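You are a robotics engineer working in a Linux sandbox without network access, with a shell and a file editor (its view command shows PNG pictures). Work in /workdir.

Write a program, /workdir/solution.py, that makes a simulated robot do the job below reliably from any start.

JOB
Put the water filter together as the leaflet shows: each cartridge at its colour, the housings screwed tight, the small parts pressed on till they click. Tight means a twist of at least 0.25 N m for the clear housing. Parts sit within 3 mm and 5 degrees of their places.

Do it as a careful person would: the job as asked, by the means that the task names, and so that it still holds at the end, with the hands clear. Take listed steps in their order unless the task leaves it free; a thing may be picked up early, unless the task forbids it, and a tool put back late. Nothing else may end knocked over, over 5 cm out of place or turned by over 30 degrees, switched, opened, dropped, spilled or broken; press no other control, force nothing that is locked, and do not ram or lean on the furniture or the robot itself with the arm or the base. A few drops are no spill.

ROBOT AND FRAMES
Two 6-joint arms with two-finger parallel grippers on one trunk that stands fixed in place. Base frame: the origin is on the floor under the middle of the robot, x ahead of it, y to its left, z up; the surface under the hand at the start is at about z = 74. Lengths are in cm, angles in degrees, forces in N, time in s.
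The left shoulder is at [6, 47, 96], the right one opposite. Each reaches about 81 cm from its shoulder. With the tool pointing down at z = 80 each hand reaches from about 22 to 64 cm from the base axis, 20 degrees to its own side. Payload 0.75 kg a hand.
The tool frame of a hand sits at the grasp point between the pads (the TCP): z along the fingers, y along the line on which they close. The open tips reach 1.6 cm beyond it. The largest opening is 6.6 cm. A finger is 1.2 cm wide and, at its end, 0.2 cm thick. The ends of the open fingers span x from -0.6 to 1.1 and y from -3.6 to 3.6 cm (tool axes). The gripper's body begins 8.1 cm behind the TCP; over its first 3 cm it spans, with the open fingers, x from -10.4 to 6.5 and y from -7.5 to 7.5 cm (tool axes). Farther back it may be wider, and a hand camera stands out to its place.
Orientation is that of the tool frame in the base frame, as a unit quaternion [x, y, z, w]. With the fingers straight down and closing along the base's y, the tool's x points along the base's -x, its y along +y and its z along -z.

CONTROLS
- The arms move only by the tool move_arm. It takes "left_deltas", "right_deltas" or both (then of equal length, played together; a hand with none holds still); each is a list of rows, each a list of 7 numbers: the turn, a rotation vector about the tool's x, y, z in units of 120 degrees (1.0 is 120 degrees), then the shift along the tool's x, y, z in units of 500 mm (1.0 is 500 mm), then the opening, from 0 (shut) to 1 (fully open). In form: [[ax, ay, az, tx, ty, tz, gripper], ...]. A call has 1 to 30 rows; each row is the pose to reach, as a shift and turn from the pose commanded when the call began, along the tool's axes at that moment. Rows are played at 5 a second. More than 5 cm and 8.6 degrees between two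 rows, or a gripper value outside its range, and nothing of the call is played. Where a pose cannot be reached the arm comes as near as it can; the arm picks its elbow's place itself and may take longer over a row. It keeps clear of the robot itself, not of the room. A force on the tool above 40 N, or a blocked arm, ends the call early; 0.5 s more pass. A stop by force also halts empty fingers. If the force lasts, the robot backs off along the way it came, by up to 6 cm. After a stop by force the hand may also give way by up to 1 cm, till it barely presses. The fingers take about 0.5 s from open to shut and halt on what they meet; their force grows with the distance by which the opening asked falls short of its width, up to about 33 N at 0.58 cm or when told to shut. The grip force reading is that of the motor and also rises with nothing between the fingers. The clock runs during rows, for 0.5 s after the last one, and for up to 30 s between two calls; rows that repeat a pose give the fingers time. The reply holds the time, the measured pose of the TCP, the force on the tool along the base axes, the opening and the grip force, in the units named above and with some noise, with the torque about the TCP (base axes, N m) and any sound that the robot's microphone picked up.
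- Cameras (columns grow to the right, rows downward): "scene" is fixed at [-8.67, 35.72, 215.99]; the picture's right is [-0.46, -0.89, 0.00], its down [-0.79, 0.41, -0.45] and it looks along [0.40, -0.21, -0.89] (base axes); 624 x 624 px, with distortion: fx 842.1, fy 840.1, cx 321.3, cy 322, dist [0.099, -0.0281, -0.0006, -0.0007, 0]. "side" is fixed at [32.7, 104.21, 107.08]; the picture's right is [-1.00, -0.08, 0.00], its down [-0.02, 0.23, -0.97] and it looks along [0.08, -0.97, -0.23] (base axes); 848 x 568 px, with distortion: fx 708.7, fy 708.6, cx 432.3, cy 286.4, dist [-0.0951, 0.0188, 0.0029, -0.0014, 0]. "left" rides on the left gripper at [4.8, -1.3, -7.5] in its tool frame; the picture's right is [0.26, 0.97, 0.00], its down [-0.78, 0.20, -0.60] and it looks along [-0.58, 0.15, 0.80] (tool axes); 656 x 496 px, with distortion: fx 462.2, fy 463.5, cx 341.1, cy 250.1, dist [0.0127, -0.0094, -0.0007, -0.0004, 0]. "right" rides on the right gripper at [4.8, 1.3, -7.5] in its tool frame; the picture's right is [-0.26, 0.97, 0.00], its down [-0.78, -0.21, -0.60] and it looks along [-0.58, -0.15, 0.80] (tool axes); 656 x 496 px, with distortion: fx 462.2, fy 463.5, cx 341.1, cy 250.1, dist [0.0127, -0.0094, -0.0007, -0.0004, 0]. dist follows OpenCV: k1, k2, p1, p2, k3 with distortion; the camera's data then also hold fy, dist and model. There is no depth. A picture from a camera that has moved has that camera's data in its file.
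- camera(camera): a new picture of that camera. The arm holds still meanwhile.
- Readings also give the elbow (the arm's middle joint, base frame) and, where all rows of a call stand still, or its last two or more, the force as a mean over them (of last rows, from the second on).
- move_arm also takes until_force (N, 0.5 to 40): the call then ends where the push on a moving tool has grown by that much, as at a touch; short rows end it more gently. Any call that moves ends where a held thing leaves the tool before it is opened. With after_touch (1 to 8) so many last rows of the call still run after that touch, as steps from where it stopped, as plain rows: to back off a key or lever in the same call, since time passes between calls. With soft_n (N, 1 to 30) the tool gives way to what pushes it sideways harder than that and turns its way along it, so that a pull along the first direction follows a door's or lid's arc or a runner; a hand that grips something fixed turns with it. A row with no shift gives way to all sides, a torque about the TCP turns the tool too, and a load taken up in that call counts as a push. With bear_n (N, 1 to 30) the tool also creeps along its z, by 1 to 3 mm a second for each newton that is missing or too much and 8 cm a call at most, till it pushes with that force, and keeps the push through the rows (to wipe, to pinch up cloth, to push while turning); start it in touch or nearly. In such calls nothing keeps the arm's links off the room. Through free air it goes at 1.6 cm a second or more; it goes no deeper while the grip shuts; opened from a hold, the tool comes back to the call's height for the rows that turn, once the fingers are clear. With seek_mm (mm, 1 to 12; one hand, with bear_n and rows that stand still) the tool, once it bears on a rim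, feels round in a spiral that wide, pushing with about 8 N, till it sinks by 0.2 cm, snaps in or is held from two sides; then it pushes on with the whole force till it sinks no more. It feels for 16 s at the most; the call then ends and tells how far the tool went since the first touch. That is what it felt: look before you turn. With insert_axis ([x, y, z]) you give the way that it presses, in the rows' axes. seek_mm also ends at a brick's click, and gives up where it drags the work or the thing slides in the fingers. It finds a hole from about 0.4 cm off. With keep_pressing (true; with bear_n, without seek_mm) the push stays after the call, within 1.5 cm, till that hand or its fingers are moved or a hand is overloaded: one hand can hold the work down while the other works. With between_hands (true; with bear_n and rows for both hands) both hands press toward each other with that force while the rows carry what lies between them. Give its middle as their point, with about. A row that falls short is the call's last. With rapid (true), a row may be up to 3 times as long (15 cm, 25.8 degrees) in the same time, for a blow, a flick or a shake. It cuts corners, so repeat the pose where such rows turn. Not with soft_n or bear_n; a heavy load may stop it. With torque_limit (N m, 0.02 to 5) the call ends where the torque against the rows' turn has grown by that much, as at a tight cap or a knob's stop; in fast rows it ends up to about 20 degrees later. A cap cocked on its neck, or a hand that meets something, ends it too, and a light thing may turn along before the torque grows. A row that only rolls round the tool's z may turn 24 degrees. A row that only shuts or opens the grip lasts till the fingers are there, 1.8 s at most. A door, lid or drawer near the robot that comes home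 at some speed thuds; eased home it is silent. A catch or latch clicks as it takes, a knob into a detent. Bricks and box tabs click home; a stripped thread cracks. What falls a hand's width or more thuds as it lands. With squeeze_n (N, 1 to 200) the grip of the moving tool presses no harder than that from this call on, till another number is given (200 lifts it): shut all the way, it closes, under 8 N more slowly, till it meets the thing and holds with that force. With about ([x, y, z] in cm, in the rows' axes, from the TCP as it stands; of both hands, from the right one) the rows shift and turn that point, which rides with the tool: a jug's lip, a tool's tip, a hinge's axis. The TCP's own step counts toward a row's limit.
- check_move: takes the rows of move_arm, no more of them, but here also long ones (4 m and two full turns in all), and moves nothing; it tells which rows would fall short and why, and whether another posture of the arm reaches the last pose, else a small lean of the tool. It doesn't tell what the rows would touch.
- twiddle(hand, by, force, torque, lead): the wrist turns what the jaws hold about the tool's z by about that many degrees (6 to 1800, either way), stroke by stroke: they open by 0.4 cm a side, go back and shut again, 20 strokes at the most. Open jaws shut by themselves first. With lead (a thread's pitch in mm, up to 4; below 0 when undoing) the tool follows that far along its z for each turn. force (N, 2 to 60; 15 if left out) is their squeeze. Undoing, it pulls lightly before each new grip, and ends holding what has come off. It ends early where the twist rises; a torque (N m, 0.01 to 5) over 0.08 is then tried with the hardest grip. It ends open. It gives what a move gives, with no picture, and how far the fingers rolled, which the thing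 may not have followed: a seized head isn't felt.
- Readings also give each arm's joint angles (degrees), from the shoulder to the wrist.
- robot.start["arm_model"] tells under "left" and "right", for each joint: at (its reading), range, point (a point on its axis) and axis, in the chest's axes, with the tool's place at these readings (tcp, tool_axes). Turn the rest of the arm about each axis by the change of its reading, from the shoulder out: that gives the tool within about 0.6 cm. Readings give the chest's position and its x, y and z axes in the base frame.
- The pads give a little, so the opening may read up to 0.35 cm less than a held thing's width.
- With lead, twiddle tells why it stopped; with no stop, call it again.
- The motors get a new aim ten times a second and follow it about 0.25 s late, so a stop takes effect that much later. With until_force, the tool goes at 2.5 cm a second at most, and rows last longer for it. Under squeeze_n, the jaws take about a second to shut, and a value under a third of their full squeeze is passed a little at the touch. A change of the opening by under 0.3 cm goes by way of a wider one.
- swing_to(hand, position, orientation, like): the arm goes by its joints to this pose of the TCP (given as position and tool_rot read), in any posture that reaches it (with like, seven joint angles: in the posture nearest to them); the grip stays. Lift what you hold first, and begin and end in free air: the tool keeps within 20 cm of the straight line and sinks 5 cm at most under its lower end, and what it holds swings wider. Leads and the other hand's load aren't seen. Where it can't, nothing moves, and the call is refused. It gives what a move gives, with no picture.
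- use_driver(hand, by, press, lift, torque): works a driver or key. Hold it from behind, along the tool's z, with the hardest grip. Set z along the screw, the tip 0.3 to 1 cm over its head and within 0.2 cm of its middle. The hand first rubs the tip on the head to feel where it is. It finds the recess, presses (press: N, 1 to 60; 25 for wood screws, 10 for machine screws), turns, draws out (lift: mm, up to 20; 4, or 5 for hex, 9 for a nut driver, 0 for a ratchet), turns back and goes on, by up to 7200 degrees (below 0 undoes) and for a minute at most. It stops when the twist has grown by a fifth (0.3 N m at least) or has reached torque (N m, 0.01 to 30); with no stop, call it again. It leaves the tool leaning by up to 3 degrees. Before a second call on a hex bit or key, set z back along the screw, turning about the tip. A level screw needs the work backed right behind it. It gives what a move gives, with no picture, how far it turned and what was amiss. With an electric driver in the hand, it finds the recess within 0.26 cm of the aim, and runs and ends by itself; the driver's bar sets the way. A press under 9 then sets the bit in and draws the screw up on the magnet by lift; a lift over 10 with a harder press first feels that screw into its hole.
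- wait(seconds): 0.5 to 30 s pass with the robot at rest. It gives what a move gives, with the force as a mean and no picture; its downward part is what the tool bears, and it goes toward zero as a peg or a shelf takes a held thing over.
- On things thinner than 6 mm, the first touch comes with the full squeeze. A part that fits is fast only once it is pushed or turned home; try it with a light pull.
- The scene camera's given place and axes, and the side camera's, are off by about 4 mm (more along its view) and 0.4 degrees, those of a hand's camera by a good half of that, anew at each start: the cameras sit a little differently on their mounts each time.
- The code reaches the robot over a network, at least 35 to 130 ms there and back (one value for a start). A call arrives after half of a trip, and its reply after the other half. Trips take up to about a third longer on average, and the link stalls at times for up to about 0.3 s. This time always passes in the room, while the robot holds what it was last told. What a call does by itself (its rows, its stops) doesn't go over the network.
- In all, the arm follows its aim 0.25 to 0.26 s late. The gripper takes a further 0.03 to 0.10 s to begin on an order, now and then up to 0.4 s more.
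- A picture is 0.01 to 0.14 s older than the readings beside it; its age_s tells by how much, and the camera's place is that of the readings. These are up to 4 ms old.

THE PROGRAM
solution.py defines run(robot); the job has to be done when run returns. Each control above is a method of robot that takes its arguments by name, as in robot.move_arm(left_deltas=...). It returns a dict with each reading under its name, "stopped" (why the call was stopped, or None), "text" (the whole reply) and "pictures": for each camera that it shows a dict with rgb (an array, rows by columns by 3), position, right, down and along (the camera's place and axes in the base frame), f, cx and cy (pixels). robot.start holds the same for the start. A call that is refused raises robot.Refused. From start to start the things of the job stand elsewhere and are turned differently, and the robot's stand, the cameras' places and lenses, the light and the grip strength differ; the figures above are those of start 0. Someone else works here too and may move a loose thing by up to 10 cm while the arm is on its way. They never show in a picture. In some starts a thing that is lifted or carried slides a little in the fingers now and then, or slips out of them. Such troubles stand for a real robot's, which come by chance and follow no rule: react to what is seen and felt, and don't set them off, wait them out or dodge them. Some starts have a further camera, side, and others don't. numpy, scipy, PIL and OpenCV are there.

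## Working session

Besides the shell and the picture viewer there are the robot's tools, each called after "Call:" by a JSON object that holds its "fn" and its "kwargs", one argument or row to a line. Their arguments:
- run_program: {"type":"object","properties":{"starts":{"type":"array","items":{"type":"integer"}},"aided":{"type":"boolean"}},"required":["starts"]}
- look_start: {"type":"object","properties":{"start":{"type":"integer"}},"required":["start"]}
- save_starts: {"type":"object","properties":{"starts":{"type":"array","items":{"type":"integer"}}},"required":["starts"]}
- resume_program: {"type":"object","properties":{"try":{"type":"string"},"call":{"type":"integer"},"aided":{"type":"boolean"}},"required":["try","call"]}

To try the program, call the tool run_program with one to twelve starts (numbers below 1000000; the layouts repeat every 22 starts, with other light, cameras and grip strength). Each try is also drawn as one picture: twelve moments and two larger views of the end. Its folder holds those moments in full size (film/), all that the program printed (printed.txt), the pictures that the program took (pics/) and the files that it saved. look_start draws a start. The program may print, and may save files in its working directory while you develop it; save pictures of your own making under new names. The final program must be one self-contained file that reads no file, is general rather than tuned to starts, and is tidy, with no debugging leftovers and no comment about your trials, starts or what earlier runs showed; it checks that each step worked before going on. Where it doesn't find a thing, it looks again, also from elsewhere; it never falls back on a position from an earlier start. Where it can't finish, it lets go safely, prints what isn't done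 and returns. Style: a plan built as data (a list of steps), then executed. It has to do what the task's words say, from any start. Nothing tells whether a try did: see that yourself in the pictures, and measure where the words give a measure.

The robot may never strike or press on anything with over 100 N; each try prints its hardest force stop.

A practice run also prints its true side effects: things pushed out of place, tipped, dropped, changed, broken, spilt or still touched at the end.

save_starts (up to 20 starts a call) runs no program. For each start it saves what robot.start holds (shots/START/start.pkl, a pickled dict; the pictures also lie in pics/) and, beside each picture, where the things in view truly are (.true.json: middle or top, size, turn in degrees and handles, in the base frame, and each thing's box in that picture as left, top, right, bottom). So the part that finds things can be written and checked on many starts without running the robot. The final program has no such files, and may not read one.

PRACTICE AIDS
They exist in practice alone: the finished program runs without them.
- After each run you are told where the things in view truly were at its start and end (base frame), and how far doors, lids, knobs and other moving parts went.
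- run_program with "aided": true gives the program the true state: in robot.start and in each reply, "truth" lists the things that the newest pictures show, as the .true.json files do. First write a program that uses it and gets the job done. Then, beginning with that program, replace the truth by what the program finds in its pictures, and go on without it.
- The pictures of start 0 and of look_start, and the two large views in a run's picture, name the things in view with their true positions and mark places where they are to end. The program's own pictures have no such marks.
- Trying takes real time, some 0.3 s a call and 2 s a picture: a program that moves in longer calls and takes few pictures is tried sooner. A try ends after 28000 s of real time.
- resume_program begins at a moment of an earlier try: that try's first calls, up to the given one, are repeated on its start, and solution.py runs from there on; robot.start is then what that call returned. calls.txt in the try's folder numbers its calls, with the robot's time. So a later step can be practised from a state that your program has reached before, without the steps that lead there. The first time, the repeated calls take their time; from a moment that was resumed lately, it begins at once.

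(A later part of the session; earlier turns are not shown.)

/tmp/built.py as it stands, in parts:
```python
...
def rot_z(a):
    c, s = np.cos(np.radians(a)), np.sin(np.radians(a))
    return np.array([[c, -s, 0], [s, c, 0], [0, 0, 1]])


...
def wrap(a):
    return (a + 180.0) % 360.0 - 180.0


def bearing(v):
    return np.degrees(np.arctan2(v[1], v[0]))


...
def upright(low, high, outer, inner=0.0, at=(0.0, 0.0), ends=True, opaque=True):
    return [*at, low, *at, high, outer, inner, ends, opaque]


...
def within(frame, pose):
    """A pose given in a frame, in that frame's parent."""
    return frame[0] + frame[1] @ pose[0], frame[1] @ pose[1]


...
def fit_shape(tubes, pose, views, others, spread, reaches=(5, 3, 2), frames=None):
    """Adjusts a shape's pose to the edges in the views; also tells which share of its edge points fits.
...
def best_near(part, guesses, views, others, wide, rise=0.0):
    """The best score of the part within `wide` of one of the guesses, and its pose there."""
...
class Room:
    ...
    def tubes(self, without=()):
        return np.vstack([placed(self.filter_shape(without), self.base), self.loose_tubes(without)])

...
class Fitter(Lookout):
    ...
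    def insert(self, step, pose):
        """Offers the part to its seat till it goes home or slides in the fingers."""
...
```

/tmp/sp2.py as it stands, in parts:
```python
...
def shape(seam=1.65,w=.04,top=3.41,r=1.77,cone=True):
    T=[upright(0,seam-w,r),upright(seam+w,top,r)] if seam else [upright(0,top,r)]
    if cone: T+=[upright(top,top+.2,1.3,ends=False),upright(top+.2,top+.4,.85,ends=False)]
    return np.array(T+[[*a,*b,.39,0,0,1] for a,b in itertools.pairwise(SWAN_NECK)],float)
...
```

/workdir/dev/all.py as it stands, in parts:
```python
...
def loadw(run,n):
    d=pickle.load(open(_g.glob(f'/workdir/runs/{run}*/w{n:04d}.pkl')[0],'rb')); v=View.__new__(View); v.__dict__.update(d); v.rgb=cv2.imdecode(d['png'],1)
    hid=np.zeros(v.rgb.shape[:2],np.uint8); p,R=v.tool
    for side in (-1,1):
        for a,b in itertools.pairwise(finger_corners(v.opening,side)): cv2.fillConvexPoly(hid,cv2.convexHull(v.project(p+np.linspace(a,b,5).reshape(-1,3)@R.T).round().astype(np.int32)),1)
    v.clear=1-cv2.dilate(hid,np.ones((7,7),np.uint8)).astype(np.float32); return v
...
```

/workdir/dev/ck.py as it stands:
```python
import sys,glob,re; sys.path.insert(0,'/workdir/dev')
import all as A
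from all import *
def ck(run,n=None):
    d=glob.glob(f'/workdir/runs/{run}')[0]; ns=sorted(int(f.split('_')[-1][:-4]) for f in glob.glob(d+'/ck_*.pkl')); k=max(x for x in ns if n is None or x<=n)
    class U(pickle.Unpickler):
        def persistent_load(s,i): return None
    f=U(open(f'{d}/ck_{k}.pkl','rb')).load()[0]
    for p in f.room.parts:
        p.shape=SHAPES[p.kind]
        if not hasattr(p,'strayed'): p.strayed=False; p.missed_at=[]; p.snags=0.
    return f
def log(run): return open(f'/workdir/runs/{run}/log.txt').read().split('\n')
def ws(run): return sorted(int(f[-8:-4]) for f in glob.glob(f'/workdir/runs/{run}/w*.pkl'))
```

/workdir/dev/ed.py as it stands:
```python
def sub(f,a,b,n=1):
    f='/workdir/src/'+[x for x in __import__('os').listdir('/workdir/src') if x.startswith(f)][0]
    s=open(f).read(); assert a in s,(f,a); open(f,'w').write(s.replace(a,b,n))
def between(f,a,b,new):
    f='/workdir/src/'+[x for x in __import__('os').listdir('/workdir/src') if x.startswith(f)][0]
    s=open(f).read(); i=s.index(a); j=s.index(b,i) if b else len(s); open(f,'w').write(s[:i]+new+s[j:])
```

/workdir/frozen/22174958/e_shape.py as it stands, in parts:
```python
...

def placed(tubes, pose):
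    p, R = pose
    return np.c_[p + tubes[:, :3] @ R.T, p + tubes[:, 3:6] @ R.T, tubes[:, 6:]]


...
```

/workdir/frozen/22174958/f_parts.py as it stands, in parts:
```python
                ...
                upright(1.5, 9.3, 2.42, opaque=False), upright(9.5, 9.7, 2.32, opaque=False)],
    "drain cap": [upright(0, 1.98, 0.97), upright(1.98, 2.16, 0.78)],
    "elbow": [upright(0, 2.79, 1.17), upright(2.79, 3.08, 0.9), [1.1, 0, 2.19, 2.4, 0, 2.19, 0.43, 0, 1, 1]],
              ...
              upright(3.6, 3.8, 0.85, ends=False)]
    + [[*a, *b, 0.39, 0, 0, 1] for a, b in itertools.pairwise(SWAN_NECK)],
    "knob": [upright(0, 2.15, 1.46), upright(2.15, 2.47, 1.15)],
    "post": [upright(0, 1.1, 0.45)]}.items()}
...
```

```bash
cd /workdir && cat dev/all.py dev/live.py dev/wv.py dev/crop.py dev/ed.py dev/stats.py; cat src/d_calib.py | sed -n 1,170p
```

```text
# development only: loads the source parts into this module
import glob as _g, pickle, time, sys, json, types, os
_SRC=os.environ.get('SRC','/workdir/src')
def note(*a): pass
def shot(*a): pass
for _f in sorted(_g.glob(_SRC+'/*.py')): exec(compile(open(_f).read(),_f,'exec'))
np.set_printoptions(precision=2,suppress=True,linewidth=220)
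def bright(v,g=.75): return np.clip((v.rgb/np.asarray(v.white))**g*235,0,255).astype(np.uint8)[...,::-1].copy()
def loadw(run,n):
    d=pickle.load(open(_g.glob(f'/workdir/runs/{run}*/w{n:04d}.pkl')[0],'rb')); v=View.__new__(View); v.__dict__.update(d); v.rgb=cv2.imdecode(d['png'],1)
    hid=np.zeros(v.rgb.shape[:2],np.uint8); p,R=v.tool
    for side in (-1,1):
        for a,b in itertools.pairwise(finger_corners(v.opening,side)): cv2.fillConvexPoly(hid,cv2.convexHull(v.project(p+np.linspace(a,b,5).reshape(-1,3)@R.T).round().astype(np.int32)),1)
    v.clear=1-cv2.dilate(hid,np.ones((7,7),np.uint8)).astype(np.float32); return v
def over(v,Ts,text=''):
    im=bright(v)
    for T in Ts:
        for p in v.project(outline(v,T,np.vstack(Ts),6)[0]): cv2.circle(im,tuple((p*8).round().astype(int)),8,(255,0,255),-1,cv2.LINE_AA,3)
    im=im[::-1,::-1].copy(); cv2.putText(im,text,(5,20),0,.6,(0,255,255),2); return im
def sheet(ims,cols,name='/workdir/pics/s.png'):
    ims=list(ims)
    while len(ims)%cols: ims.append(ims[0]*0)
    cv2.imwrite(name,np.vstack([np.hstack(ims[i:i+cols]) for i in range(0,len(ims),cols)]))
# development only: logging, pictures and checkpoints round the real program
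import all as A
from all import *
from hook import *
import hook,traceback,resource
ST=dict(robot=None,n=0)
def fmt(x):
    if isinstance(x,(float,np.floating)): return f'{x:.2f}'
    if isinstance(x,np.ndarray): return '['+' '.join(fmt(v) for v in x)+']'
    if isinstance(x,(tuple,list)): return '('+' '.join(fmt(v) for v in x)+')'
    return str(x)
def note(*a): say(f"{ST['robot'].n:4d}",*map(fmt,a))
def shot(v,Ts,name=''):
    im=bright(v); n=ST['robot'].n
    for T in Ts:
        for p in v.project(outline(v,T,np.vstack(Ts),6)[0]): cv2.circle(im,tuple((p*8).round().astype(int)),6,(255,0,255),-1,cv2.LINE_AA,3)
    cv2.imwrite(f'v{v.call:04d}_{name}.jpg',im[::-1,::-1])
A.note,A.shot=note,shot
_look=Lookout.look
def look(s):
    v=_look(s); v.call=s.robot.n
    d={k:x for k,x in v.__dict__.items() if k not in('clear','rgb')}; d['png']=cv2.imencode('.png',v.rgb)[1]; d['held']=s.held; d['part']=s.part and s.part.name; d['hand']=s.arm.hand
    pickle.dump(d,open(f'w{v.call:04d}.pkl','wb')); return v
Lookout.look=look
_persist=A.persist
def persist(f,action,tries=12):
    step=getattr(action,'args',[None])[0]
    if f.room: checkpoint(f.robot,(f,ST.get('plan')),f'{step and tuple(step)} mem={resource.getrusage(0).ru_maxrss//1000} cpu={time.process_time():.0f}')
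    if step and ST.get('until') and ST['until'](step): raise SystemError('stop here')
    if step and f.robot.truth and ST.get('truth'): pass
    return _persist(f,action,tries)
A.persist=persist
_mp=A.shut_in
def shut_in(arms,room,plan):
    e=_mp(arms,room,plan); ST['plan']=e+[s for s in plan if s not in e]; note('early',[s.kind for s in e]); return e
A.shut_in=shut_in
def go(robot,until=None,resume=None,only=None):
    robot=ST['robot']=Spy(robot); ST['until']=until
    try:
        if resume:
            f,plan=restore(robot,*resume); ST['plan']=plan
            if plan is None:
                plan=make_plan(f.room,('white','black','orange')); persist(f,functools.partial(f.draw_base_near,plan[0])); shut_in(f.arms,f.room,plan); plan=ST['plan']
            for step in plan:
                if any(p.seat and p.step==step for p in f.room.parts) or only and not only(step): continue
                if step.kind in POSTS: persist(f,functools.partial(f.draw_base_near,step))
                persist(f,functools.partial(f.fit,step))
            persist(f,f.park)
        else: A.run(robot)
    except BaseException as e: say(traceback.format_exc() if not isinstance(e,SystemError) else 'stopped'); print('ended by',repr(e))
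    say(f'== end t={robot.t} real={time.time()-T0:.0f}')
# usage: wv.py run cols scale n...  raw views of a run as one sheet (the last one up to n)
import sys,pickle,cv2,glob,numpy as np
run,cols,sc=sys.argv[1],int(sys.argv[2]),float(sys.argv[3]); ims=[]; N=sorted(int(f[-8:-4]) for f in glob.glob(f'/workdir/runs/{run}/w*.pkl'))
for n in sys.argv[4:]:
    n=max(k for k in N if k<=int(n)); d=pickle.load(open(f'/workdir/runs/{run}/w{n:04d}.pkl','rb')); im=cv2.imdecode(d['png'],1)[::-1,::-1,::-1]
    im=np.clip((im/np.percentile(im,99))**.7*245,0,255).astype(np.uint8)
    im=cv2.resize(im,(int(656*sc),int(496*sc)),interpolation=cv2.INTER_AREA); cv2.putText(im,str(n),(5,15),0,.5,(0,0,255),1); ims.append(im)
while len(ims)%cols: ims.append(ims[0]*0)
cv2.imwrite('/workdir/pics/s.png',np.vstack([np.hstack(ims[i:i+cols]) for i in range(0,len(ims),cols)]))
from ck import *
def crop(run,n,P,r=3,sz=300,T=None):
    n=max(k for k in ws(run) if k<=n); v=loadw(run,n); P=np.array(P,float); c=v.project(P); d=norm(v.p-P); s=int(r*460/d)
    im=np.clip((v.rgb[...,::-1]/np.percentile(v.rgb,99))**.6*245,0,255).astype(np.uint8)
    im=cv2.resize(cv2.getRectSubPix(im,(2*s,2*s),tuple(map(float,c))),(sz,sz),interpolation=cv2.INTER_CUBIC)
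    if T is not None:
        for p in v.project(outline(v,T,NOTHING,4)[0]): cv2.circle(im,tuple((((p-c)/s+1)*sz/2*8).round().astype(int)),8,(255,0,255),-1,cv2.LINE_AA,3)
    im=im[::-1,::-1].copy(); cv2.putText(im,f'{run[-3:]} {n}',(5,15),0,.5,(0,0,255),1); return im
if __name__=='__main__':
  ims=[crop('030_start106',n,P) for n,P in ((812,(62.5,-37.4,75.5)),(814,(62.5,-37.4,75.5)),(826,(62.5,-37.4,75.5)),(850,(30.3,5.8,75.5)),(866,(30.3,5.8,75.5)),(888,(51.3,1.4,79.2)),(890,(51.3,1.4,79.2)))]
  ims+=[crop('030_start104',n,P) for n,P in ((939,(42.7,-34.5,75.5)),(951,(42.7,-34.5,75.5)),(977,(53,6.2,79.2)))]
  for s in (106,104,92):
    L=log(f'030_start{s}'); k=[i for i,l in enumerate(L) if 'pick yellow' in l][0]; P=np.array(re.findall(r'-?\d+\.\d+',L[k])[:3],float)+[0,0,1]
    ims+=[crop(f'030_start{s}',int(l.split()[0]),P,2.5) for l in L[k:k+8] if 'locate yellow' in l][:2]
  sheet(ims,4,'/workdir/pics/s.png')
def sub(f,a,b,n=1):
    f='/workdir/src/'+[x for x in __import__('os').listdir('/workdir/src') if x.startswith(f)][0]
    s=open(f).read(); assert a in s,(f,a); open(f,'w').write(s.replace(a,b,n))
def between(f,a,b,new):
    f='/workdir/src/'+[x for x in __import__('os').listdir('/workdir/src') if x.startswith(f)][0]
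    s=open(f).read(); i=s.index(a); j=s.index(b,i) if b else len(s); open(f,'w').write(s[:i]+new+s[j:])
import sys,glob,re,collections,numpy as np
np.set_printoptions(precision=2,suppress=True,linewidth=200)
S=collections.defaultdict(list)
def nums(l): return [float(x) for x in re.findall(r'-?\d+\.\d+',l)]
def q(v): return np.percentile(v,[0,2,10,50,90,98,100])
for f in sorted(glob.glob(f'/workdir/runs/{sys.argv[1]}*/log.txt')):
    kind=''
    for l in open(f):
        w=l.split(); 
        if len(w)<3: continue
        x=nums(l)
        if w[1]=='pick': kind=w[3][:5]
        if w[1]=='base': S['base share'].append(x[4]); S['base shift'].append(np.hypot(x[0],x[1]))
        if w[1]=='locate': S['locate share '+w[3][:5]].append(x[6]); S['locate score '+w[3][:5]].append(x[7])
        if w[1]=='seated': S['seated share '+w[3][:5]].append(x[6]); S['seated xy '+w[3][:5]].append(np.hypot(x[0],x[1]))
        if w[1:3]==['in','hand']: S['held share '+kind].append(x[6])
        if w[1]=='offer': S['offers '+kind].append(np.hypot(x[0],x[1]))
        if w[1]=='found': S['found '+w[3][:5]].append(x[0])
for k in sorted(S):
    if len(sys.argv)<3 or re.search(sys.argv[2],k): print(k.ljust(20),len(S[k]),q(S[k]))


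# ---------------------------------------------------------------- hand cameras and calibration

# Cuts through a finger in the tool frame: z, from x, to x, and its inner and outer face beyond half the opening.
FINGER = np.array([[1.64, -0.19, 0.79, 0.0, 0.27], [-2.0, -1.44, 1.56, 0.34, 1.73],
                   [-3.6, -2.0, 2.1, 0.45, 2.4], [-4.8, -2.4, 2.8, 0.45, 2.9], [-8.1, -2.4, 2.8, 0.45, 3.0]])


def finger_corners(opening, side):
    """Corners of one finger in the tool frame, indexed by cut, edge (-x, +x) and face (inner, outer)."""
    return np.array([[[(x, side * (opening / 2 + y), cut[0]) for y in cut[3:]] for x in cut[1:3]] for cut in FINGER])


def moved_by(pose, x):
    """A pose shifted by x[:3] and turned by x[3:], both along its parent's axes."""
    return pose[0] + x[:3], rot_vec(x[3:6]) @ pose[1]


class HandCamera:
    """The camera on one gripper: where it is said to sit in the tool frame, and where it truly does."""

    def __init__(self, arm):
        self.arm = arm
        self.said = self.mount = self.white = None

    def snap(self):
        view = View(self.arm.robot.camera(camera=self.arm.hand)["pictures"][self.arm.hand])
        view.opening, view.q, view.as_read = self.arm.opening, self.arm.q, (view.p, view.R)
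        return view

    def look(self):
        view = self.snap()
        self.read_joints(view)
        self.place(view)
        return view

    def read_joints(self, view):
        """The joint readings at the moment of the picture."""
        R = view.as_read[1] @ self.said[1].T
        q = inverse(self.arm.hand, view.as_read[0] - R @ self.said[0], R)
        if np.abs(q - view.q).max() < 3:
            view.q = q

    def place(self, view):
        """Gives the view its true pose and masks the fingers."""
        p, R = view.tool = forward(self.arm.hand, view.q + self.arm.offset)
        view.p, view.R, view.white = p + R @ self.mount[0], R @ self.mount[1], self.white
        hidden = np.zeros(view.clear.shape, np.uint8)
        for side in (-1, 1):
            for front, back in itertools.pairwise(finger_corners(view.opening, side)):
                pixels = view.project(p + np.linspace(front, back, 5).reshape(-1, 3) @ R.T)
                cv2.fillConvexPoly(hidden, cv2.convexHull(pixels.round().astype(np.int32)), 1)
        view.clear = 1 - cv2.dilate(hidden, np.ones((7, 7), np.uint8)).astype(np.float32)

    def find_fingers(self, views):
        """Finds the mount from the outline of the open fingers, which stands still while the room changes."""
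        tools = [forward(self.arm.hand, view.q) for view in views]
        self.said = (np.mean([R.T @ (v.as_read[0] - p) for v, (p, R) in zip(views, tools)], 0),
                     Rotation.from_matrix([R.T @ v.as_read[1] for v, (_, R) in zip(views, tools)]).mean().as_matrix())
        view = copy.copy(views[0])
        self.white = view.white
        image = (np.mean([v.rgb for v in views], 0) / view.white).astype(np.float32)
        points, tangents = [], []
        for side in (-1, 1):
            c = finger_corners(view.opening, side)
            for a, b, low, high in ((c[0, 0, 0], c[0, 1, 0], 0.2, 0.8), (c[0, 0, 0], c[1, 0, 0], 0.06, 0.9),
                                    (c[0, 1, 1], c[1, 1, 1], 0.08, 0.7)):
                points += [a + (b - a) * t for t in np.linspace(low, high, 12)]
                tangents += [b - a] * 12
        points, tangents, x = np.array(points), np.array(tangents), np.zeros(6)

        def pixels_at(x):
            view.p, view.R = moved_by(self.said, x)
            return view.project(points)

        for reach in (30, 16, 8, 4, 2):
            pixels_at(x)
            pixels, across = view.normals(points, tangents)
            found, weights = view.edges(pixels, across, reach, cv2.GaussianBlur(image, (0, 0), 1) * 0.5, False)
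            x, information = refine(lambda x: ((pixels_at(x) - pixels) * across).sum(1) - found, weights * 0.5,
                                    x, np.zeros(6), np.repeat([0.2, 0.25], 3), reach / 2)
        self.mount = moved_by(self.said, x)
        return information


def track_features(views):
    """Spots seen in several views: for each sighting its view, its spot and its ray's slopes."""
    sift, slopes, looks = cv2.SIFT_create(1200, contrastThreshold=0.02), [], []
    for view in views:
        grey = cv2.cvtColor(view.rgb, cv2.COLOR_RGB2GRAY)
        grey = np.clip(grey * (230 / np.percentile(grey, 98)), 0, 255).astype(np.uint8)
        spots, look = sift.detectAndCompute(grey, cv2.erode(view.clear, np.ones((15, 15))).astype(np.uint8))
        slopes.append(view.slopes([s.pt for s in spots]) if spots else np.zeros((0, 2)))
        looks.append(np.sqrt(look / look.sum(1, keepdims=True)) if spots else np.zeros((0, 128)))
    first = np.r_[0, np.cumsum([len(s) for s in slopes])]
    links = []
    for i, j in itertools.combinations([k for k, s in enumerate(slopes) if len(s) > 20], 2):
        gap = 2 - 2 * looks[i] @ looks[j].T
        nearest = np.partition(gap, 1, axis=1)
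        a = np.flatnonzero(nearest[:, 0] < 0.55 * nearest[:, 1])
        b = gap[a].argmin(1)
        if len(a) >= 20:
            agree = cv2.findEssentialMat(slopes[i][a], slopes[j][b], np.eye(3), cv2.RANSAC, 0.999, 0.002)[1]
            links += list(np.c_[first[i] + a, first[j] + b][agree.ravel() > 0])
    graph = coo_matrix((np.ones(len(links)), np.array(links).T), shape=(first[-1],) * 2)
    spot = connected_components(graph, directed=False)[1]
    seen_by = np.repeat(np.arange(len(views)), np.diff(first))
    count = np.bincount(spot)
    keep = ((count >= 3) & (count == np.bincount(np.unique(np.c_[spot, seen_by], axis=0)[:, 0])))[spot]
    return seen_by[keep], np.unique(spot[keep], return_inverse=True)[1], np.vstack(slopes)[keep]


def sum_by(index, values):
    total = np.zeros((index.max() + 1, *values.shape[1:]))
    np.add.at(total, index, values)
    return total


def calibrate(cameras, tours):
    """Finds the joints' zero errors and the cameras' mounts with which all views agree.
    Gives the spots that were seen, in the room, and the remaining miss in pixels."""
    prior = block_diag(*[block_diag(np.diag(1 / np.array([1, 1, 1, 4, 4, 4]) ** 2.0), camera.find_fingers(tour))
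                         for camera, tour in zip(cameras, tours)])
    for camera, tour in zip(cameras, tours):
        for view in tour:
            camera.read_joints(view)
            camera.place(view)
    views = [view for tour in tours for view in tour]
    seen_by, spot, slopes = track_features(views)

    def poses(x):
        found = []
        for camera, tour, y in zip(cameras, tours, x.reshape(-1, 12)):
            at, turned = moved_by(camera.mount, y[6:])
            found += [(p + R @ at, R @ turned) for p, R in (forward(camera.arm.hand, v.q + y[:6]) for v in tour)]
        return (np.array(part)[seen_by] for part in zip(*found))

    x = np.zeros(len(prior))
    p, R = poses(x)
    d = np.einsum("nij,nj->ni", R, np.c_[slopes, np.ones(len(slopes))])
    away = np.eye(3) - d[:, :, None] * d[:, None] / (d ** 2).sum(1)[:, None, None]
    points = np.linalg.solve(sum_by(spot, away) + 1e-4 * np.eye(3), sum_by(spot, away @ p[..., None]))[..., 0]
    for round_ in range(12):
        p, R = poses(x)
        c = np.einsum("nji,nj->ni", R, points[spot] - p)
        depth = np.maximum(c[:, 2:], 5)
        r = (c[:, :2] / depth - slopes) * 460
        w = 0.3 * (c[:, 2] > 8) / np.sqrt(1 + (norm(r) / max(0.7, 30 * 0.5 ** round_)) ** 2)
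        D = np.concatenate([np.eye(2) / depth[..., None], -(c[:, :2] / depth ** 2)[..., None]], 2)
        D *= 460 * w[:, None, None]
        Jp = D @ R.transpose(0, 2, 1)
        Jx = D @ np.stack([np.einsum("nji,nj->ni", R2, points[spot] - p2) - c
                           for p2, R2 in (poses(x + 1e-3 * e) for e in np.eye(len(x)))], -1) / 1e-3
        JpT, rw = Jp.transpose(0, 2, 1), (r * w[:, None])[..., None]
        own = np.linalg.inv(sum_by(spot, JpT @ Jp) + 1e-3 * np.eye(3))
        mixed, pull = sum_by(spot, JpT @ Jx), sum_by(spot, JpT @ rw)
        S = np.einsum("nab,nac->bc", Jx, Jx) - np.einsum("nab,nac->bc", mixed, own @ mixed) + prior
        g = np.einsum("nab,nac->b", Jx, rw) - np.einsum("nab,nac->b", mixed, own @ pull) + prior @ x
        step = -np.linalg.solve(S, g)
        x, points = x + step, points - (own @ (pull + (mixed @ step)[..., None]))[..., 0]
    for camera, tour, y in zip(cameras, tours, x.reshape(-1, 12)):
        camera.arm.offset, camera.mount = y[:6], moved_by(camera.mount, y[6:])
        for view in tour:
            camera.place(view)
    return points, np.median(norm(r))
```

```bash
cd /workdir && grep -n "elbow" runs/030_start104/log.txt runs/030_start106/log.txt | cut -c1-220; dev/py dev/crop.py; grep -n "knob" runs/030_start91/log.txt | cut -c1-200 | head -60
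```

```text
runs/030_start104/log.txt:15:  40 found green elbow 0.50 ([42.67 -34.25 74.00] [0.00 0.00 1.00] -90.00)
runs/030_start104/log.txt:345:== checkpoint 933 t=1520.7 real=2212 ('elbow', 'green', (-15.0, -4.6), 180) mem=310 cpu=117
runs/030_start104/log.txt:346:== checkpoint 933 t=1520.7 real=2212 ('elbow', 'green', (-15.0, -4.6), 180) mem=310 cpu=117
runs/030_start104/log.txt:347: 933 pick green elbow [42.67 -34.25 74.00] right 2.30 41 330 4.59 True
runs/030_start104/log.txt:348: 939 locate green elbow [0.04 -0.25 0.03] [0.00 0.00 19.51] 0.61 0.58 1.00
runs/030_start104/log.txt:349: 940 pick green elbow [42.71 -34.50 74.03] right 1.80 41 330 1.81 True
runs/030_start104/log.txt:350: 943 locate green elbow [-0.01 0.02 0.00] [0.00 0.00 9.70] 0.63 0.50 1.00
runs/030_start104/log.txt:351: 944 pick green elbow [42.69 -34.48 74.03] right 1.80 41 330 1.71 True
runs/030_start104/log.txt:352: 947 locate green elbow [-0.00 -0.00 -0.01] [0.00 0.00 1.93] 0.60 0.56 1.00
runs/030_start104/log.txt:353: 951 locate green elbow [0.02 -0.01 0.01] [0.00 -0.00 -2.30] 0.47 0.51 1.00
runs/030_start104/log.txt:366: 977 seated green elbow [0.03 -0.01 0.01] [-0.00 -0.00 1.25] 0.61 0.51
runs/030_start106/log.txt:15:  40 found green elbow 0.48 ([62.47 -37.40 74.08] [0.00 0.00 1.00] -50.00)
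runs/030_start106/log.txt:305:== checkpoint 808 t=1306.5 real=1952 ('elbow', 'green', (-15.0, -4.6), 180) mem=318 cpu=102
runs/030_start106/log.txt:306:== checkpoint 808 t=1306.5 real=1953 ('elbow', 'green', (-15.0, -4.6), 180) mem=318 cpu=103
runs/030_start106/log.txt:307: 808 pick green elbow [62.47 -37.40 74.08] right 1.80 34 30 6.19 False
runs/030_start106/log.txt:308: 814 locate green elbow [0.08 -0.03 -0.05] [-0.00 0.00 22.26] 0.57 0.48 1.00
runs/030_start106/log.txt:309: 815 pick green elbow [62.55 -37.43 74.03] right 1.80 26 20 5.46 False
runs/030_start106/log.txt:310: 818 locate green elbow [0.01 -0.01 0.02] [-0.00 0.00 24.58] 0.59 0.50 1.00
runs/030_start106/log.txt:311: 819 pick green elbow [62.55 -37.44 74.05] right 1.80 26 10 5.24 False
runs/030_start106/log.txt:312: 822 locate green elbow [0.01 -0.01 -0.01] [-0.00 0.00 0.21] 0.57 0.49 1.00
runs/030_start106/log.txt:313: 826 locate green elbow [-0.00 0.02 -0.03] [-0.00 -0.00 -1.07] 0.55 0.55 1.00
runs/030_start106/log.txt:320: 841 pick green elbow [30.36 5.70 74.08] left 1.80 26 200 0.16 True
runs/030_start106/log.txt:322: 850 locate green elbow [-0.02 0.13 -0.05] [-0.00 0.00 -15.52] 0.59 0.51 1.00
runs/030_start106/log.txt:323: 851 pick green elbow [30.34 5.83 74.03] left 1.80 26 200 0.38 True
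runs/030_start106/log.txt:324: 854 locate green elbow [0.02 0.01 0.00] [-0.00 0.00 -11.37] 0.60 0.60 1.00
runs/030_start106/log.txt:325: 855 pick green elbow [30.36 5.84 74.03] left 1.80 26 200 0.89 True
runs/030_start106/log.txt:326: 858 locate green elbow [-0.04 -0.01 0.03] [-0.00 0.00 -13.57] 0.59 0.52 1.00
runs/030_start106/log.txt:327: 859 pick green elbow [30.33 5.83 74.06] left 1.80 26 200 2.14 True
runs/030_start106/log.txt:328: 862 locate green elbow [0.01 -0.01 -0.03] [-0.00 0.00 8.07] 0.59 0.60 1.00
runs/030_start106/log.txt:329: 866 locate green elbow [-0.00 0.03 0.02] [-0.00 -0.00 5.84] 0.50 0.47 1.00
runs/030_start106/log.txt:339: 890 seated green elbow [0.00 -0.03 -0.03] [-0.00 0.00 -2.94] 0.57 0.49
16:  40 found black knob 0.68 ([41.43 -2.73 73.79] [0.00 0.00 1.00] 0.00)
139: 307 found black knob 0.80 ([36.55 2.50 73.79] [0.00 0.00 1.00] 0.00)
366:== checkpoint 960 t=1560.8 real=2279 ('knob', 'black', (13.5, -4.0), 0) mem=317 cpu=147
367:== checkpoint 960 t=1560.8 real=2279 ('knob', 'black', (13.5, -4.0), 0) mem=317 cpu=147
368: 960 pick black knob [36.55 2.50 73.79] left 1.50 26 50 0.40 True
369: 965 locate black knob [-0.18 -0.11 2.39] [-180.00 0.00 0.00] 0.77 0.43 1.00
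370: 966 pick black knob [36.37 2.39 76.19] left 1.50 0 0 inf True
371: 971 locate black knob [-0.00 -0.00 0.00] [0.13 0.23 -15.02] 0.77 0.39 1.00
372: 971 TROUBLE no hand can bring the black knob there
373: 976 pick black knob [36.37 2.38 76.19] left 1.50 -125 140 13.89 False
374: 981 locate black knob [-0.01 0.02 -2.16] [177.85 -23.86 -0.85] 0.72 0.50 1.00
375: 982 pick black knob [36.36 2.41 74.03] left 1.50 26 50 0.39 True
376: 987 locate black knob [0.02 -0.00 2.20] [-179.99 0.83 1.14] 0.67 0.41 1.00
377: 988 pick black knob [36.38 2.41 76.23] left 1.50 -125 160 13.54 False
378: 993 locate black knob [-0.03 -0.01 -2.19] [-178.46 -22.54 1.30] 0.72 0.51 1.00
379: 994 pick black knob [36.35 2.40 74.04] left 1.50 34 190 0.55 True
380: 999 locate black knob [0.06 0.01 2.20] [-174.13 -45.56 1.39] 0.66 0.46 1.00
381:1000 pick black knob [36.41 2.41 76.24] left 1.50 -125 170 13.46 False
382:1005 locate black knob [-0.04 -0.02 -0.06] [-0.61 0.17 -15.07] 0.77 0.40 1.00
383:1006 pick black knob [36.36 2.39 76.18] left 1.50 -125 160 13.44 False
384:1010 locate black knob [0.02 0.00 -2.16] [-173.47 35.85 -0.20] 0.62 0.60 1.00
385:1011 pick black knob [36.38 2.39 74.02] left 1.50 26 70 0.39 True
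386:1016 locate black knob [-0.05 -0.06 2.18] [165.73 -70.24 0.80] 0.70 0.45 1.00
387:1017 pick black knob [36.33 2.33 76.21] left 1.50 -125 280 14.73 False
388:1022 locate black knob [0.02 0.05 -0.02] [-1.22 1.05 8.25] 0.78 0.47 1.00
389:1027 locate black knob [0.02 -0.01 0.03] [0.20 -0.54 -5.04] 0.60 0.31 1.00
398:1049 pick black knob [36.48 40.34 75.25] left 1.50 55 110 1.76 True
399:1053 locate black knob [-0.59 0.12 0.31] [-3.28 -0.17 1.37] 0.54 0.58 1.00
400:1057 locate black knob [-0.00 0.14 -0.07] [-2.47 -0.07 -1.46] 0.56 0.30 1.00
434:1171 TROUBLE the black knob does not go on
438:1185 pick black knob [36.66 -5.23 73.79] left 1.50 26 50 0.07 True
440:1191 locate black knob [1.12 -0.37 0.01] [0.00 -0.00 0.00] 0.27 0.37 1.00
442:1195 locate black knob [0.80 -0.14 0.52] [1.79 -0.92 113.76] 0.48 0.41 1.00
443:1196 pick black knob [37.45 -5.37 74.32] left 1.50 26 300 0.07 True
444:1198 locate black knob [-0.01 0.03 0.01] [-0.00 -0.00 0.00] 0.45 0.45 1.00
445:1202 locate black knob [-0.03 0.05 0.07] [-0.00 -0.00 -0.00] 0.43 0.38 1.00
479:1347 TROUBLE the black knob does not go on
483:1363 pick black knob [27.53 -11.24 73.79] left 1.50 34 300 0.34 True
485:1369 locate black knob [0.08 -0.38 0.01] [-0.00 -0.00 0.00] 0.23 0.37 1.00
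487:1373 locate black knob [-0.03 0.10 2.79] [-50.49 -172.40 1.08] 0.72 0.33 1.00
488:1374 pick black knob [27.50 -11.14 76.59] right 1.50 -125 220 13.55 False
489:1379 locate black knob [-0.04 -0.06 -0.29] [-0.56 0.17 -7.82] 0.64 0.36 1.00
490:1384 locate black knob [-0.05 -0.03 0.08] [1.50 -0.33 -2.85] 0.56 0.07 1.00
491:1384 TROUBLE the black knob is not where it was
492:1389 found black knob 0.70 ([27.45 -10.80 73.79] [0.00 0.00 1.00] 0.00)
493:1389 pick black knob [27.45 -10.80 73.79] left 1.50 18 280 0.24 True
494:1393 locate black knob [0.02 -0.34 2.80] [180.00 -0.00 0.00] 0.73 0.36 1.00
495:1394 pick black knob [27.47 -11.14 76.59] right 1.50 -125 10 15.32 False
497:1399 locate black knob [0.01 -0.06 -0.30] [-0.80 -1.33 -179.10] 0.59 0.36 1.00
498:1400 pick black knob [27.47 -11.20 76.29] right 1.50 -125 230 16.41 False
500:1403 locate black knob [-0.02 0.00 -2.15] [-107.98 -143.42 3.65] 0.45 0.25 1.00
501:1404 pick black knob [27.45 -11.20 74.14] left 1.50 34 350 0.34 True
502:1409 locate black knob [0.05 0.08 2.45] [-47.09 173.72 -1.77] 0.78 0.33 1.00
503:1410 pick black knob [27.50 -11.13 76.59] right 1.50 -125 340 15.64 False
505:1415 locate black knob [-0.02 -0.05 -0.30] [-1.95 -2.08 -98.34] 0.63 0.37 1.00
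506:1416 pick black knob [27.48 -11.17 76.29] right 1.50 -125 240 16.35 False
507:1419 locate black knob [0.00 -0.05 -2.17] [170.99 54.91 -2.65] 0.46 0.28 1.00
508:1420 pick black knob [27.48 -11.22 74.12] left 1.50 18 80 0.29 True
509:1425 locate black knob [0.02 0.09 2.47] [-157.68 -86.78 2.44] 0.73 0.34 1.00
510:1426 pick black knob [27.50 -11.13 76.59] right 1.50 -125 260 15.02 False
```

View /workdir/pics/s.png

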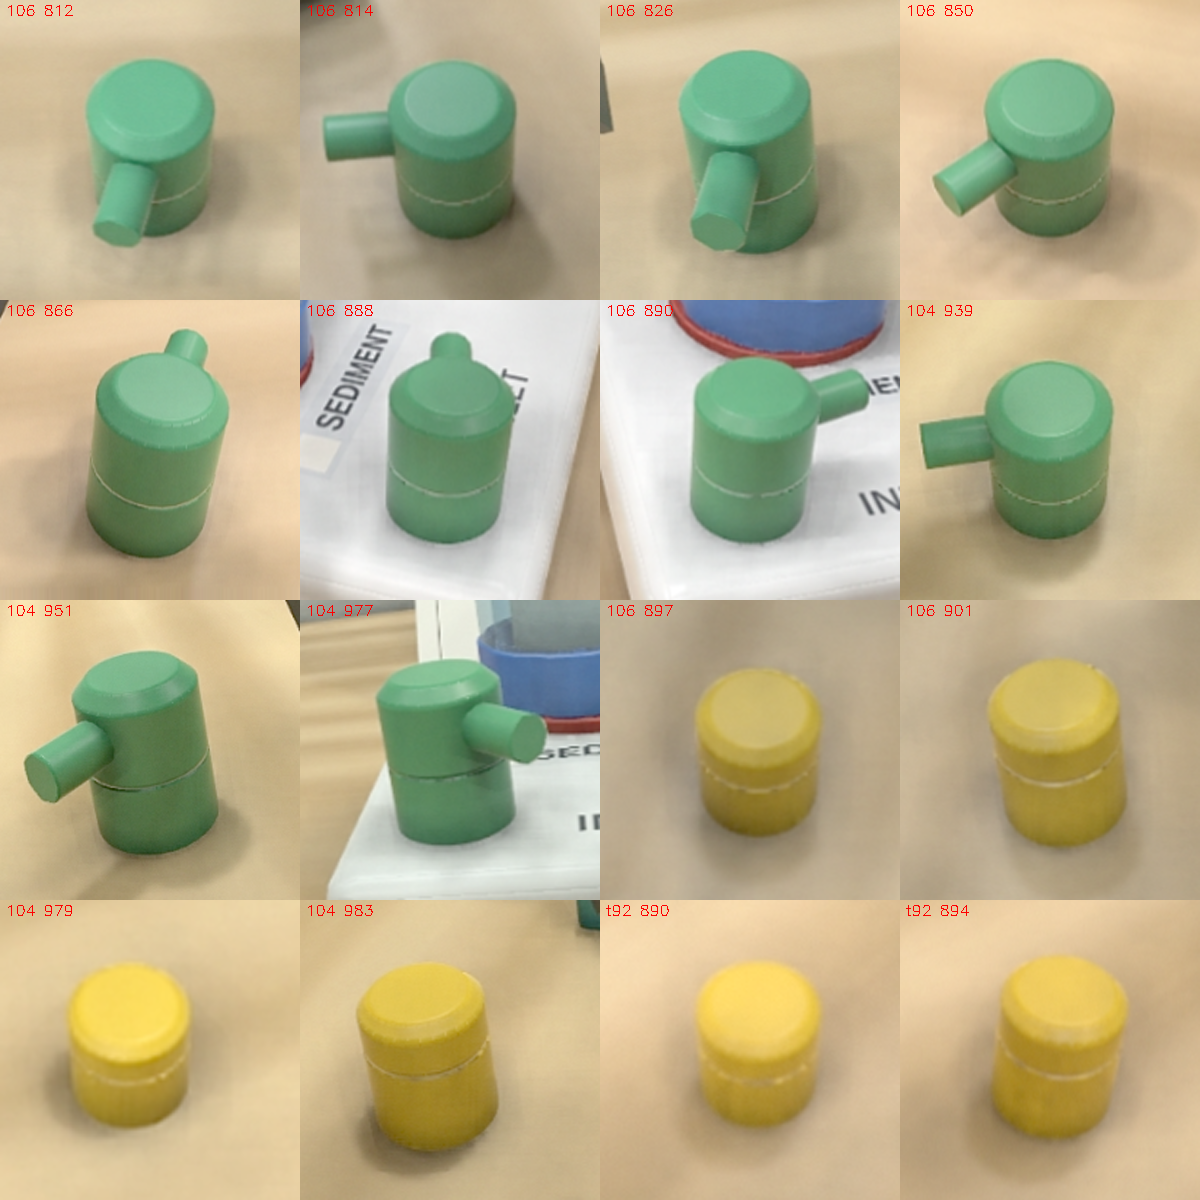

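```bash
cd /workdir && cat > /tmp/e1.py <<'E'
import sys; sys.path.insert(0,'/workdir/dev')
from ed import *
between('f_','    "drain cap": [upright(0, 1.98','    + [[*a, *b, 0.39','''    "drain cap": [*push_fit(1.98, 0.97, 0.42), upright(1.98, 2.16, 0.78)],
    "elbow": [*push_fit(2.79, 1.17, 0.49), upright(2.79, 3.08, 0.9), [1.1, 0, 2.19, 2.4, 0, 2.19, 0.43, 0, 1, 1]],
    "spout": [*push_fit(3.4, 1.8, 0.6), upright(3.4, 3.6, 1.3, ends=False), upright(3.6, 3.8, 0.85, ends=False)]
''')
sub('f_','"knob": [upright(0, 2.15, 1.46), upright','"knob": [*push_fit(2.15, 1.46, 0.36), upright')
sub('e_','''def placed(tubes''','''def push_fit(high, outer, hole):
    """The body of a part that goes on a post: it has a hole below and a seam all round."""
    return [upright(1.385, high, outer), upright(0, 1.335, outer, hole)]


def placed(tubes''')
E
python /tmp/e1.py
cat > /tmp/t1.py <<'E'
from ck import *
def case(run,ns,kind,P,yaw=0,flip=False):
    f=ck(run,ns[0]); part=[p for p in f.room.parts if p.kind==kind][0]
    views=[loadw(run,n) for n in ns]; others=f.room.tubes([part])
    return f,part,views,others
for run,ns,P in (('030_start104',(937,939),(42.7,-34.5,74.03)),('030_start104',(975,977),None),('030_start106',(812,814),(62.55,-37.43,74.03)),('030_start106',(888,890),None)):
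    W=ws(run); ns=[max(k for k in W if k<=n) for n in ns]
    f,part,views,others=case(run,ns,'elbow',P)
    if P is None:
        f2=ck(run,ns[-1]); P=within(f2.room.base,(np.r_[POSTS['elbow'],0],np.eye(3)))[0]; print('base yaw',bearing(f2.room.base[1][:,0]))
    P=np.array(P); t=time.time()
    sc=[best_near(part,[(P,rot_z(y))],views,others,0.5) for y in range(0,360,10)]
    print(run,ns,time.time()-t); print(np.array([s[0] for s in sc]))
    k=np.argsort([-s[0] for s in sc])[:3]
    for j in list(k)+[(k[0]+9)%36,(k[0]+18)%36]:
        pose,share=fit_shape(part.shape,sc[j][1],views,others,[.3,.3,.14,.01,.01,6],(10,6,4,3,2)); print('  ',j*10,pose[0]-P,round(bearing(pose[1][:,0])),round(share,2),round(best_near(part,[pose],views,others,.15)[0],2))
E
dev/py /tmp/t1.py
```

```text
030_start104 [937, 939] 0.5993082523345947
[0.58 0.59 0.6  0.67 0.67 0.59 0.56 0.56 0.53 0.57 0.56 0.55 0.52 0.52 0.51 0.52 0.53 0.51 0.51 0.53 0.51 0.52 0.54 0.53 0.52 0.53 0.53 0.56 0.57 0.58 0.57 0.57 0.56 0.56 0.56 0.57]
   40 [ 0.01 -0.01 -0.01] 36 0.74 0.7
   30 [ 0.01 -0.01 -0.01] 36 0.74 0.7
   20 [ 0.01 -0.01  0.  ] 21 0.65 0.6
   130 [ 0.01 -0.    0.01] 132 0.6 0.52
   220 [ 0.01 -0.01  0.  ] -144 0.61 0.53
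base yaw -91.09517343500927
030_start104 [975, 977] 0.5899457931518555
[0.56 0.55 0.57 0.58 0.58 0.55 0.54 0.55 0.52 0.5  0.49 0.45 0.46 0.45 0.44 0.44 0.43 0.45 0.5  0.46 0.5  0.53 0.56 0.58 0.51 0.47 0.45 0.42 0.45 0.46 0.46 0.47 0.5  0.5  0.51 0.54]
   40 [-0.01 -0.03  0.01] 33 0.63 0.59
   30 [-0.01 -0.03  0.01] 27 0.62 0.59
   230 [-0.01 -0.03  0.01] -135 0.72 0.64
   130 [-0.01 -0.03  0.01] 129 0.57 0.45
   220 [-0.01 -0.03  0.01] -135 0.71 0.63
030_start106 [812, 814] 0.6103451251983643
[0.48 0.49 0.48 0.48 0.48 0.49 0.5  0.49 0.5  0.49 0.47 0.46 0.48 0.49 0.52 0.58 0.64 0.56 0.52 0.45 0.45 0.46 0.49 0.48 0.47 0.46 0.49 0.5  0.47 0.45 0.46 0.46 0.46 0.48 0.48 0.48]
   160 [ 0.    0.   -0.01] 161 0.68 0.65
   150 [ 0.01  0.   -0.01] 161 0.67 0.65
   170 [ 0.  0. -0.] 162 0.68 0.65
   250 [ 0.01 -0.   -0.  ] -111 0.54 0.47
   340 [ 0.01  0.   -0.01] -20 0.58 0.48
base yaw -90.05355032556739
030_start106 [888, 890] 0.6520791053771973
[0.51 0.51 0.49 0.48 0.47 0.47 0.47 0.48 0.5  0.52 0.49 0.5  0.48 0.5  0.51 0.52 0.53 0.54 0.55 0.51 0.49 0.49 0.47 0.49 0.52 0.52 0.56 0.57 0.65 0.61 0.56 0.55 0.53 0.52 0.51 0.51]
   280 [-0.03 -0.   -0.02] -76 0.74 0.69
   290 [-0.03 -0.   -0.02] -76 0.74 0.69
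   270 [-0.03 -0.   -0.02] -87 0.69 0.59
   10 [-0.03 -0.   -0.02] 8 0.69 0.53
   100 [-0.03 -0.01 -0.02] 102 0.61 0.51
```

```bash
cd /workdir && cat > /tmp/t1.py <<'E'
from ck import *
def scores(part,pose,views,others):
    nozzle=copy.copy(part); nozzle.shape=part.shape[-1:]
    body=np.vstack([others,placed(part.shape[:-1],pose)])
    return np.array([best_near(nozzle,[(pose[0],pose[1]@rot_z(s))],views,body,0.12)[0] for s in range(0,360,5)])
for run in sorted(glob.glob('runs/0[23][09]_start*')):
    run=run[5:]; L=log(run); W=ws(run); P=None
    for l in L:
        w=l.split()
        if 'pick green' in l: P=np.array(re.findall(r'-?\d+\.\d+',l)[:3],float); first=True
        if ('locate green' in l and first) or 'seated green' in l:
            n=int(l[:4]); ns=[k for k in W if k<=n][-2:]; views=[loadw(run,k) for k in ns]
            f=ck(run,n); part=[p for p in f.room.parts if p.kind=='elbow'][0]; others=f.room.tubes([part]); first=False
            if 'seated' in l: Q=within(f.room.base,(np.r_[POSTS['elbow'],0],np.eye(3)))[0]; yb=bearing(-f.room.base[1][:,0])
            else: Q=P+np.array(re.findall(r'-?\d+\.\d+',l)[:3],float); yb=np.nan
            pose=best_near(part,[(Q,np.eye(3))],views,others,1.)[1]
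            pose,share=fit_shape(part.shape,pose,views,others,[.3,.3,.14,.01,.01,.01],(10,6,4,3,2))
            t=time.time(); s=scores(part,pose,views,others); k=s.argmax(); far=np.abs(wrap(np.arange(72)*5-k*5))>25
            print(run,w[1] if w[0].isdigit() else w[0],n,'yaw',k*5,'aim',round(yb%360,1),round(s[k],2),round(s[far].max(),2),round(time.time()-t,1))
E
dev/py /tmp/t1.py
```

```text
029_start67 locate 870 yaw 270 aim nan 0.75 0.05 0.3
029_start67 seated 898 yaw 90 aim 89.7 0.58 0.07 0.3
029_start68 locate 813 yaw 0 aim nan 0.61 0.05 0.2
029_start68 locate 842 yaw 150 aim nan 0.5 0.07 0.3
029_start68 seated 871 yaw 280 aim 272.8 0.5 0.15 0.2
029_start68 locate 880 yaw 280 aim nan 0.51 0.15 0.3
029_start68 locate 1036 yaw 350 aim nan 0.77 0.06 0.2
029_start68 seated 1089 yaw 270 aim 272.8 0.5 0.15 0.2
029_start68 locate 1098 yaw 270 aim nan 0.45 0.15 0.3
029_start68 seated 1154 yaw 270 aim 271.8 0.47 0.16 0.2
029_start69 locate 775 yaw 255 aim nan 0.55 0.12 0.3
029_start69 seated 827 yaw 270 aim 268.8 0.49 0.17 0.2
029_start69 locate 862 yaw 270 aim nan 0.49 0.16 0.3
029_start69 seated 888 yaw 270 aim 268.8 0.51 0.18 0.2
029_start69 locate 897 yaw 270 aim nan 0.5 0.22 0.2
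029_start69 seated 962 yaw 265 aim 268.4 0.5 0.26 0.2
029_start77 locate 953 yaw 350 aim nan 0.79 0.05 0.2
029_start77 seated 981 yaw 80 aim 82.0 0.65 0.07 0.3
029_start78 locate 892 yaw 330 aim nan 0.71 0.06 0.3
029_start78 seated 920 yaw 90 aim 90.4 0.59 0.08 0.2
029_start80 locate 89 yaw 350 aim nan 0.75 0.14 0.3
029_start80 locate 899 yaw 280 aim nan 0.61 0.05 0.2
029_start80 locate 927 yaw 20 aim nan 0.75 0.06 0.2
029_start80 seated 962 yaw 95 aim 92.8 0.58 0.18 0.2
029_start85 locate 820 yaw 105 aim nan 0.56 0.11 0.2
029_start85 seated 843 yaw 85 aim 89.3 0.67 0.08 0.2
030_start104 locate 939 yaw 30 aim nan 0.66 0.07 0.2
030_start104 locate 943 yaw 30 aim nan 0.64 0.06 0.2
030_start104 locate 947 yaw 30 aim nan 0.66 0.06 0.2
030_start104 seated 977 yaw 225 aim 88.9 0.57 0.17 0.2
030_start106 locate 814 yaw 160 aim nan 0.57 0.06 0.2
030_start106 locate 818 yaw 160 aim nan 0.56 0.06 0.2
030_start106 locate 822 yaw 160 aim nan 0.56 0.06 0.2
030_start106 locate 850 yaw 145 aim nan 0.51 0.05 0.2
030_start106 locate 854 yaw 145 aim nan 0.52 0.06 0.2
030_start106 locate 858 yaw 145 aim nan 0.52 0.06 0.2
030_start106 locate 862 yaw 145 aim nan 0.51 0.07 0.2
030_start106 seated 890 yaw 285 aim 89.9 0.71 0.17 0.2
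030_start108 locate 867 yaw 40 aim nan 0.76 0.05 0.2
030_start108 seated 895 yaw 85 aim 91.3 0.66 0.16 0.2
030_start109 locate 827 yaw 30 aim nan 0.7 0.07 0.2
030_start109 locate 852 yaw 110 aim nan 0.5 0.11 0.2
030_start109 seated 879 yaw 85 aim 90.5 0.65 0.07 0.2
030_start91 locate 832 yaw 255 aim nan 0.75 0.12 0.2
030_start91 locate 861 yaw 10 aim nan 0.77 0.06 0.2
030_start91 seated 889 yaw 270 aim 269.8 0.5 0.17 0.2
030_start92 locate 837 yaw 225 aim nan 0.53 0.11 0.2
030_start92 locate 862 yaw 240 aim nan 0.62 0.06 0.2
030_start92 seated 888 yaw 85 aim 89.5 0.64 0.07 0.2
030_start93 locate 875 yaw 100 aim nan 0.66 0.13 0.2
030_start93 locate 898 yaw 170 aim nan 0.51 0.07 0.2
030_start93 seated 927 yaw 270 aim 267.2 0.49 0.18 0.2
030_start97 locate 891 yaw 275 aim nan 0.57 0.06 0.2
030_start97 locate 919 yaw 0 aim nan 0.8 0.05 0.2
030_start97 seated 957 yaw 90 aim 90.9 0.59 0.17 0.2
030_start99 locate 942 yaw 350 aim nan 0.85 0.05 0.2
030_start99 locate 946 yaw 350 aim nan 0.83 0.05 0.2
030_start99 locate 950 yaw 350 aim nan 0.83 0.05 0.2
030_start99 locate 954 yaw 350 aim nan 0.83 0.05 0.2
030_start99 locate 958 yaw 350 aim nan 0.83 0.05 0.2
030_start99 locate 962 yaw 350 aim nan 0.81 0.04 0.2
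030_start99 seated 989 yaw 80 aim 83.2 0.62 0.07 0.2
```

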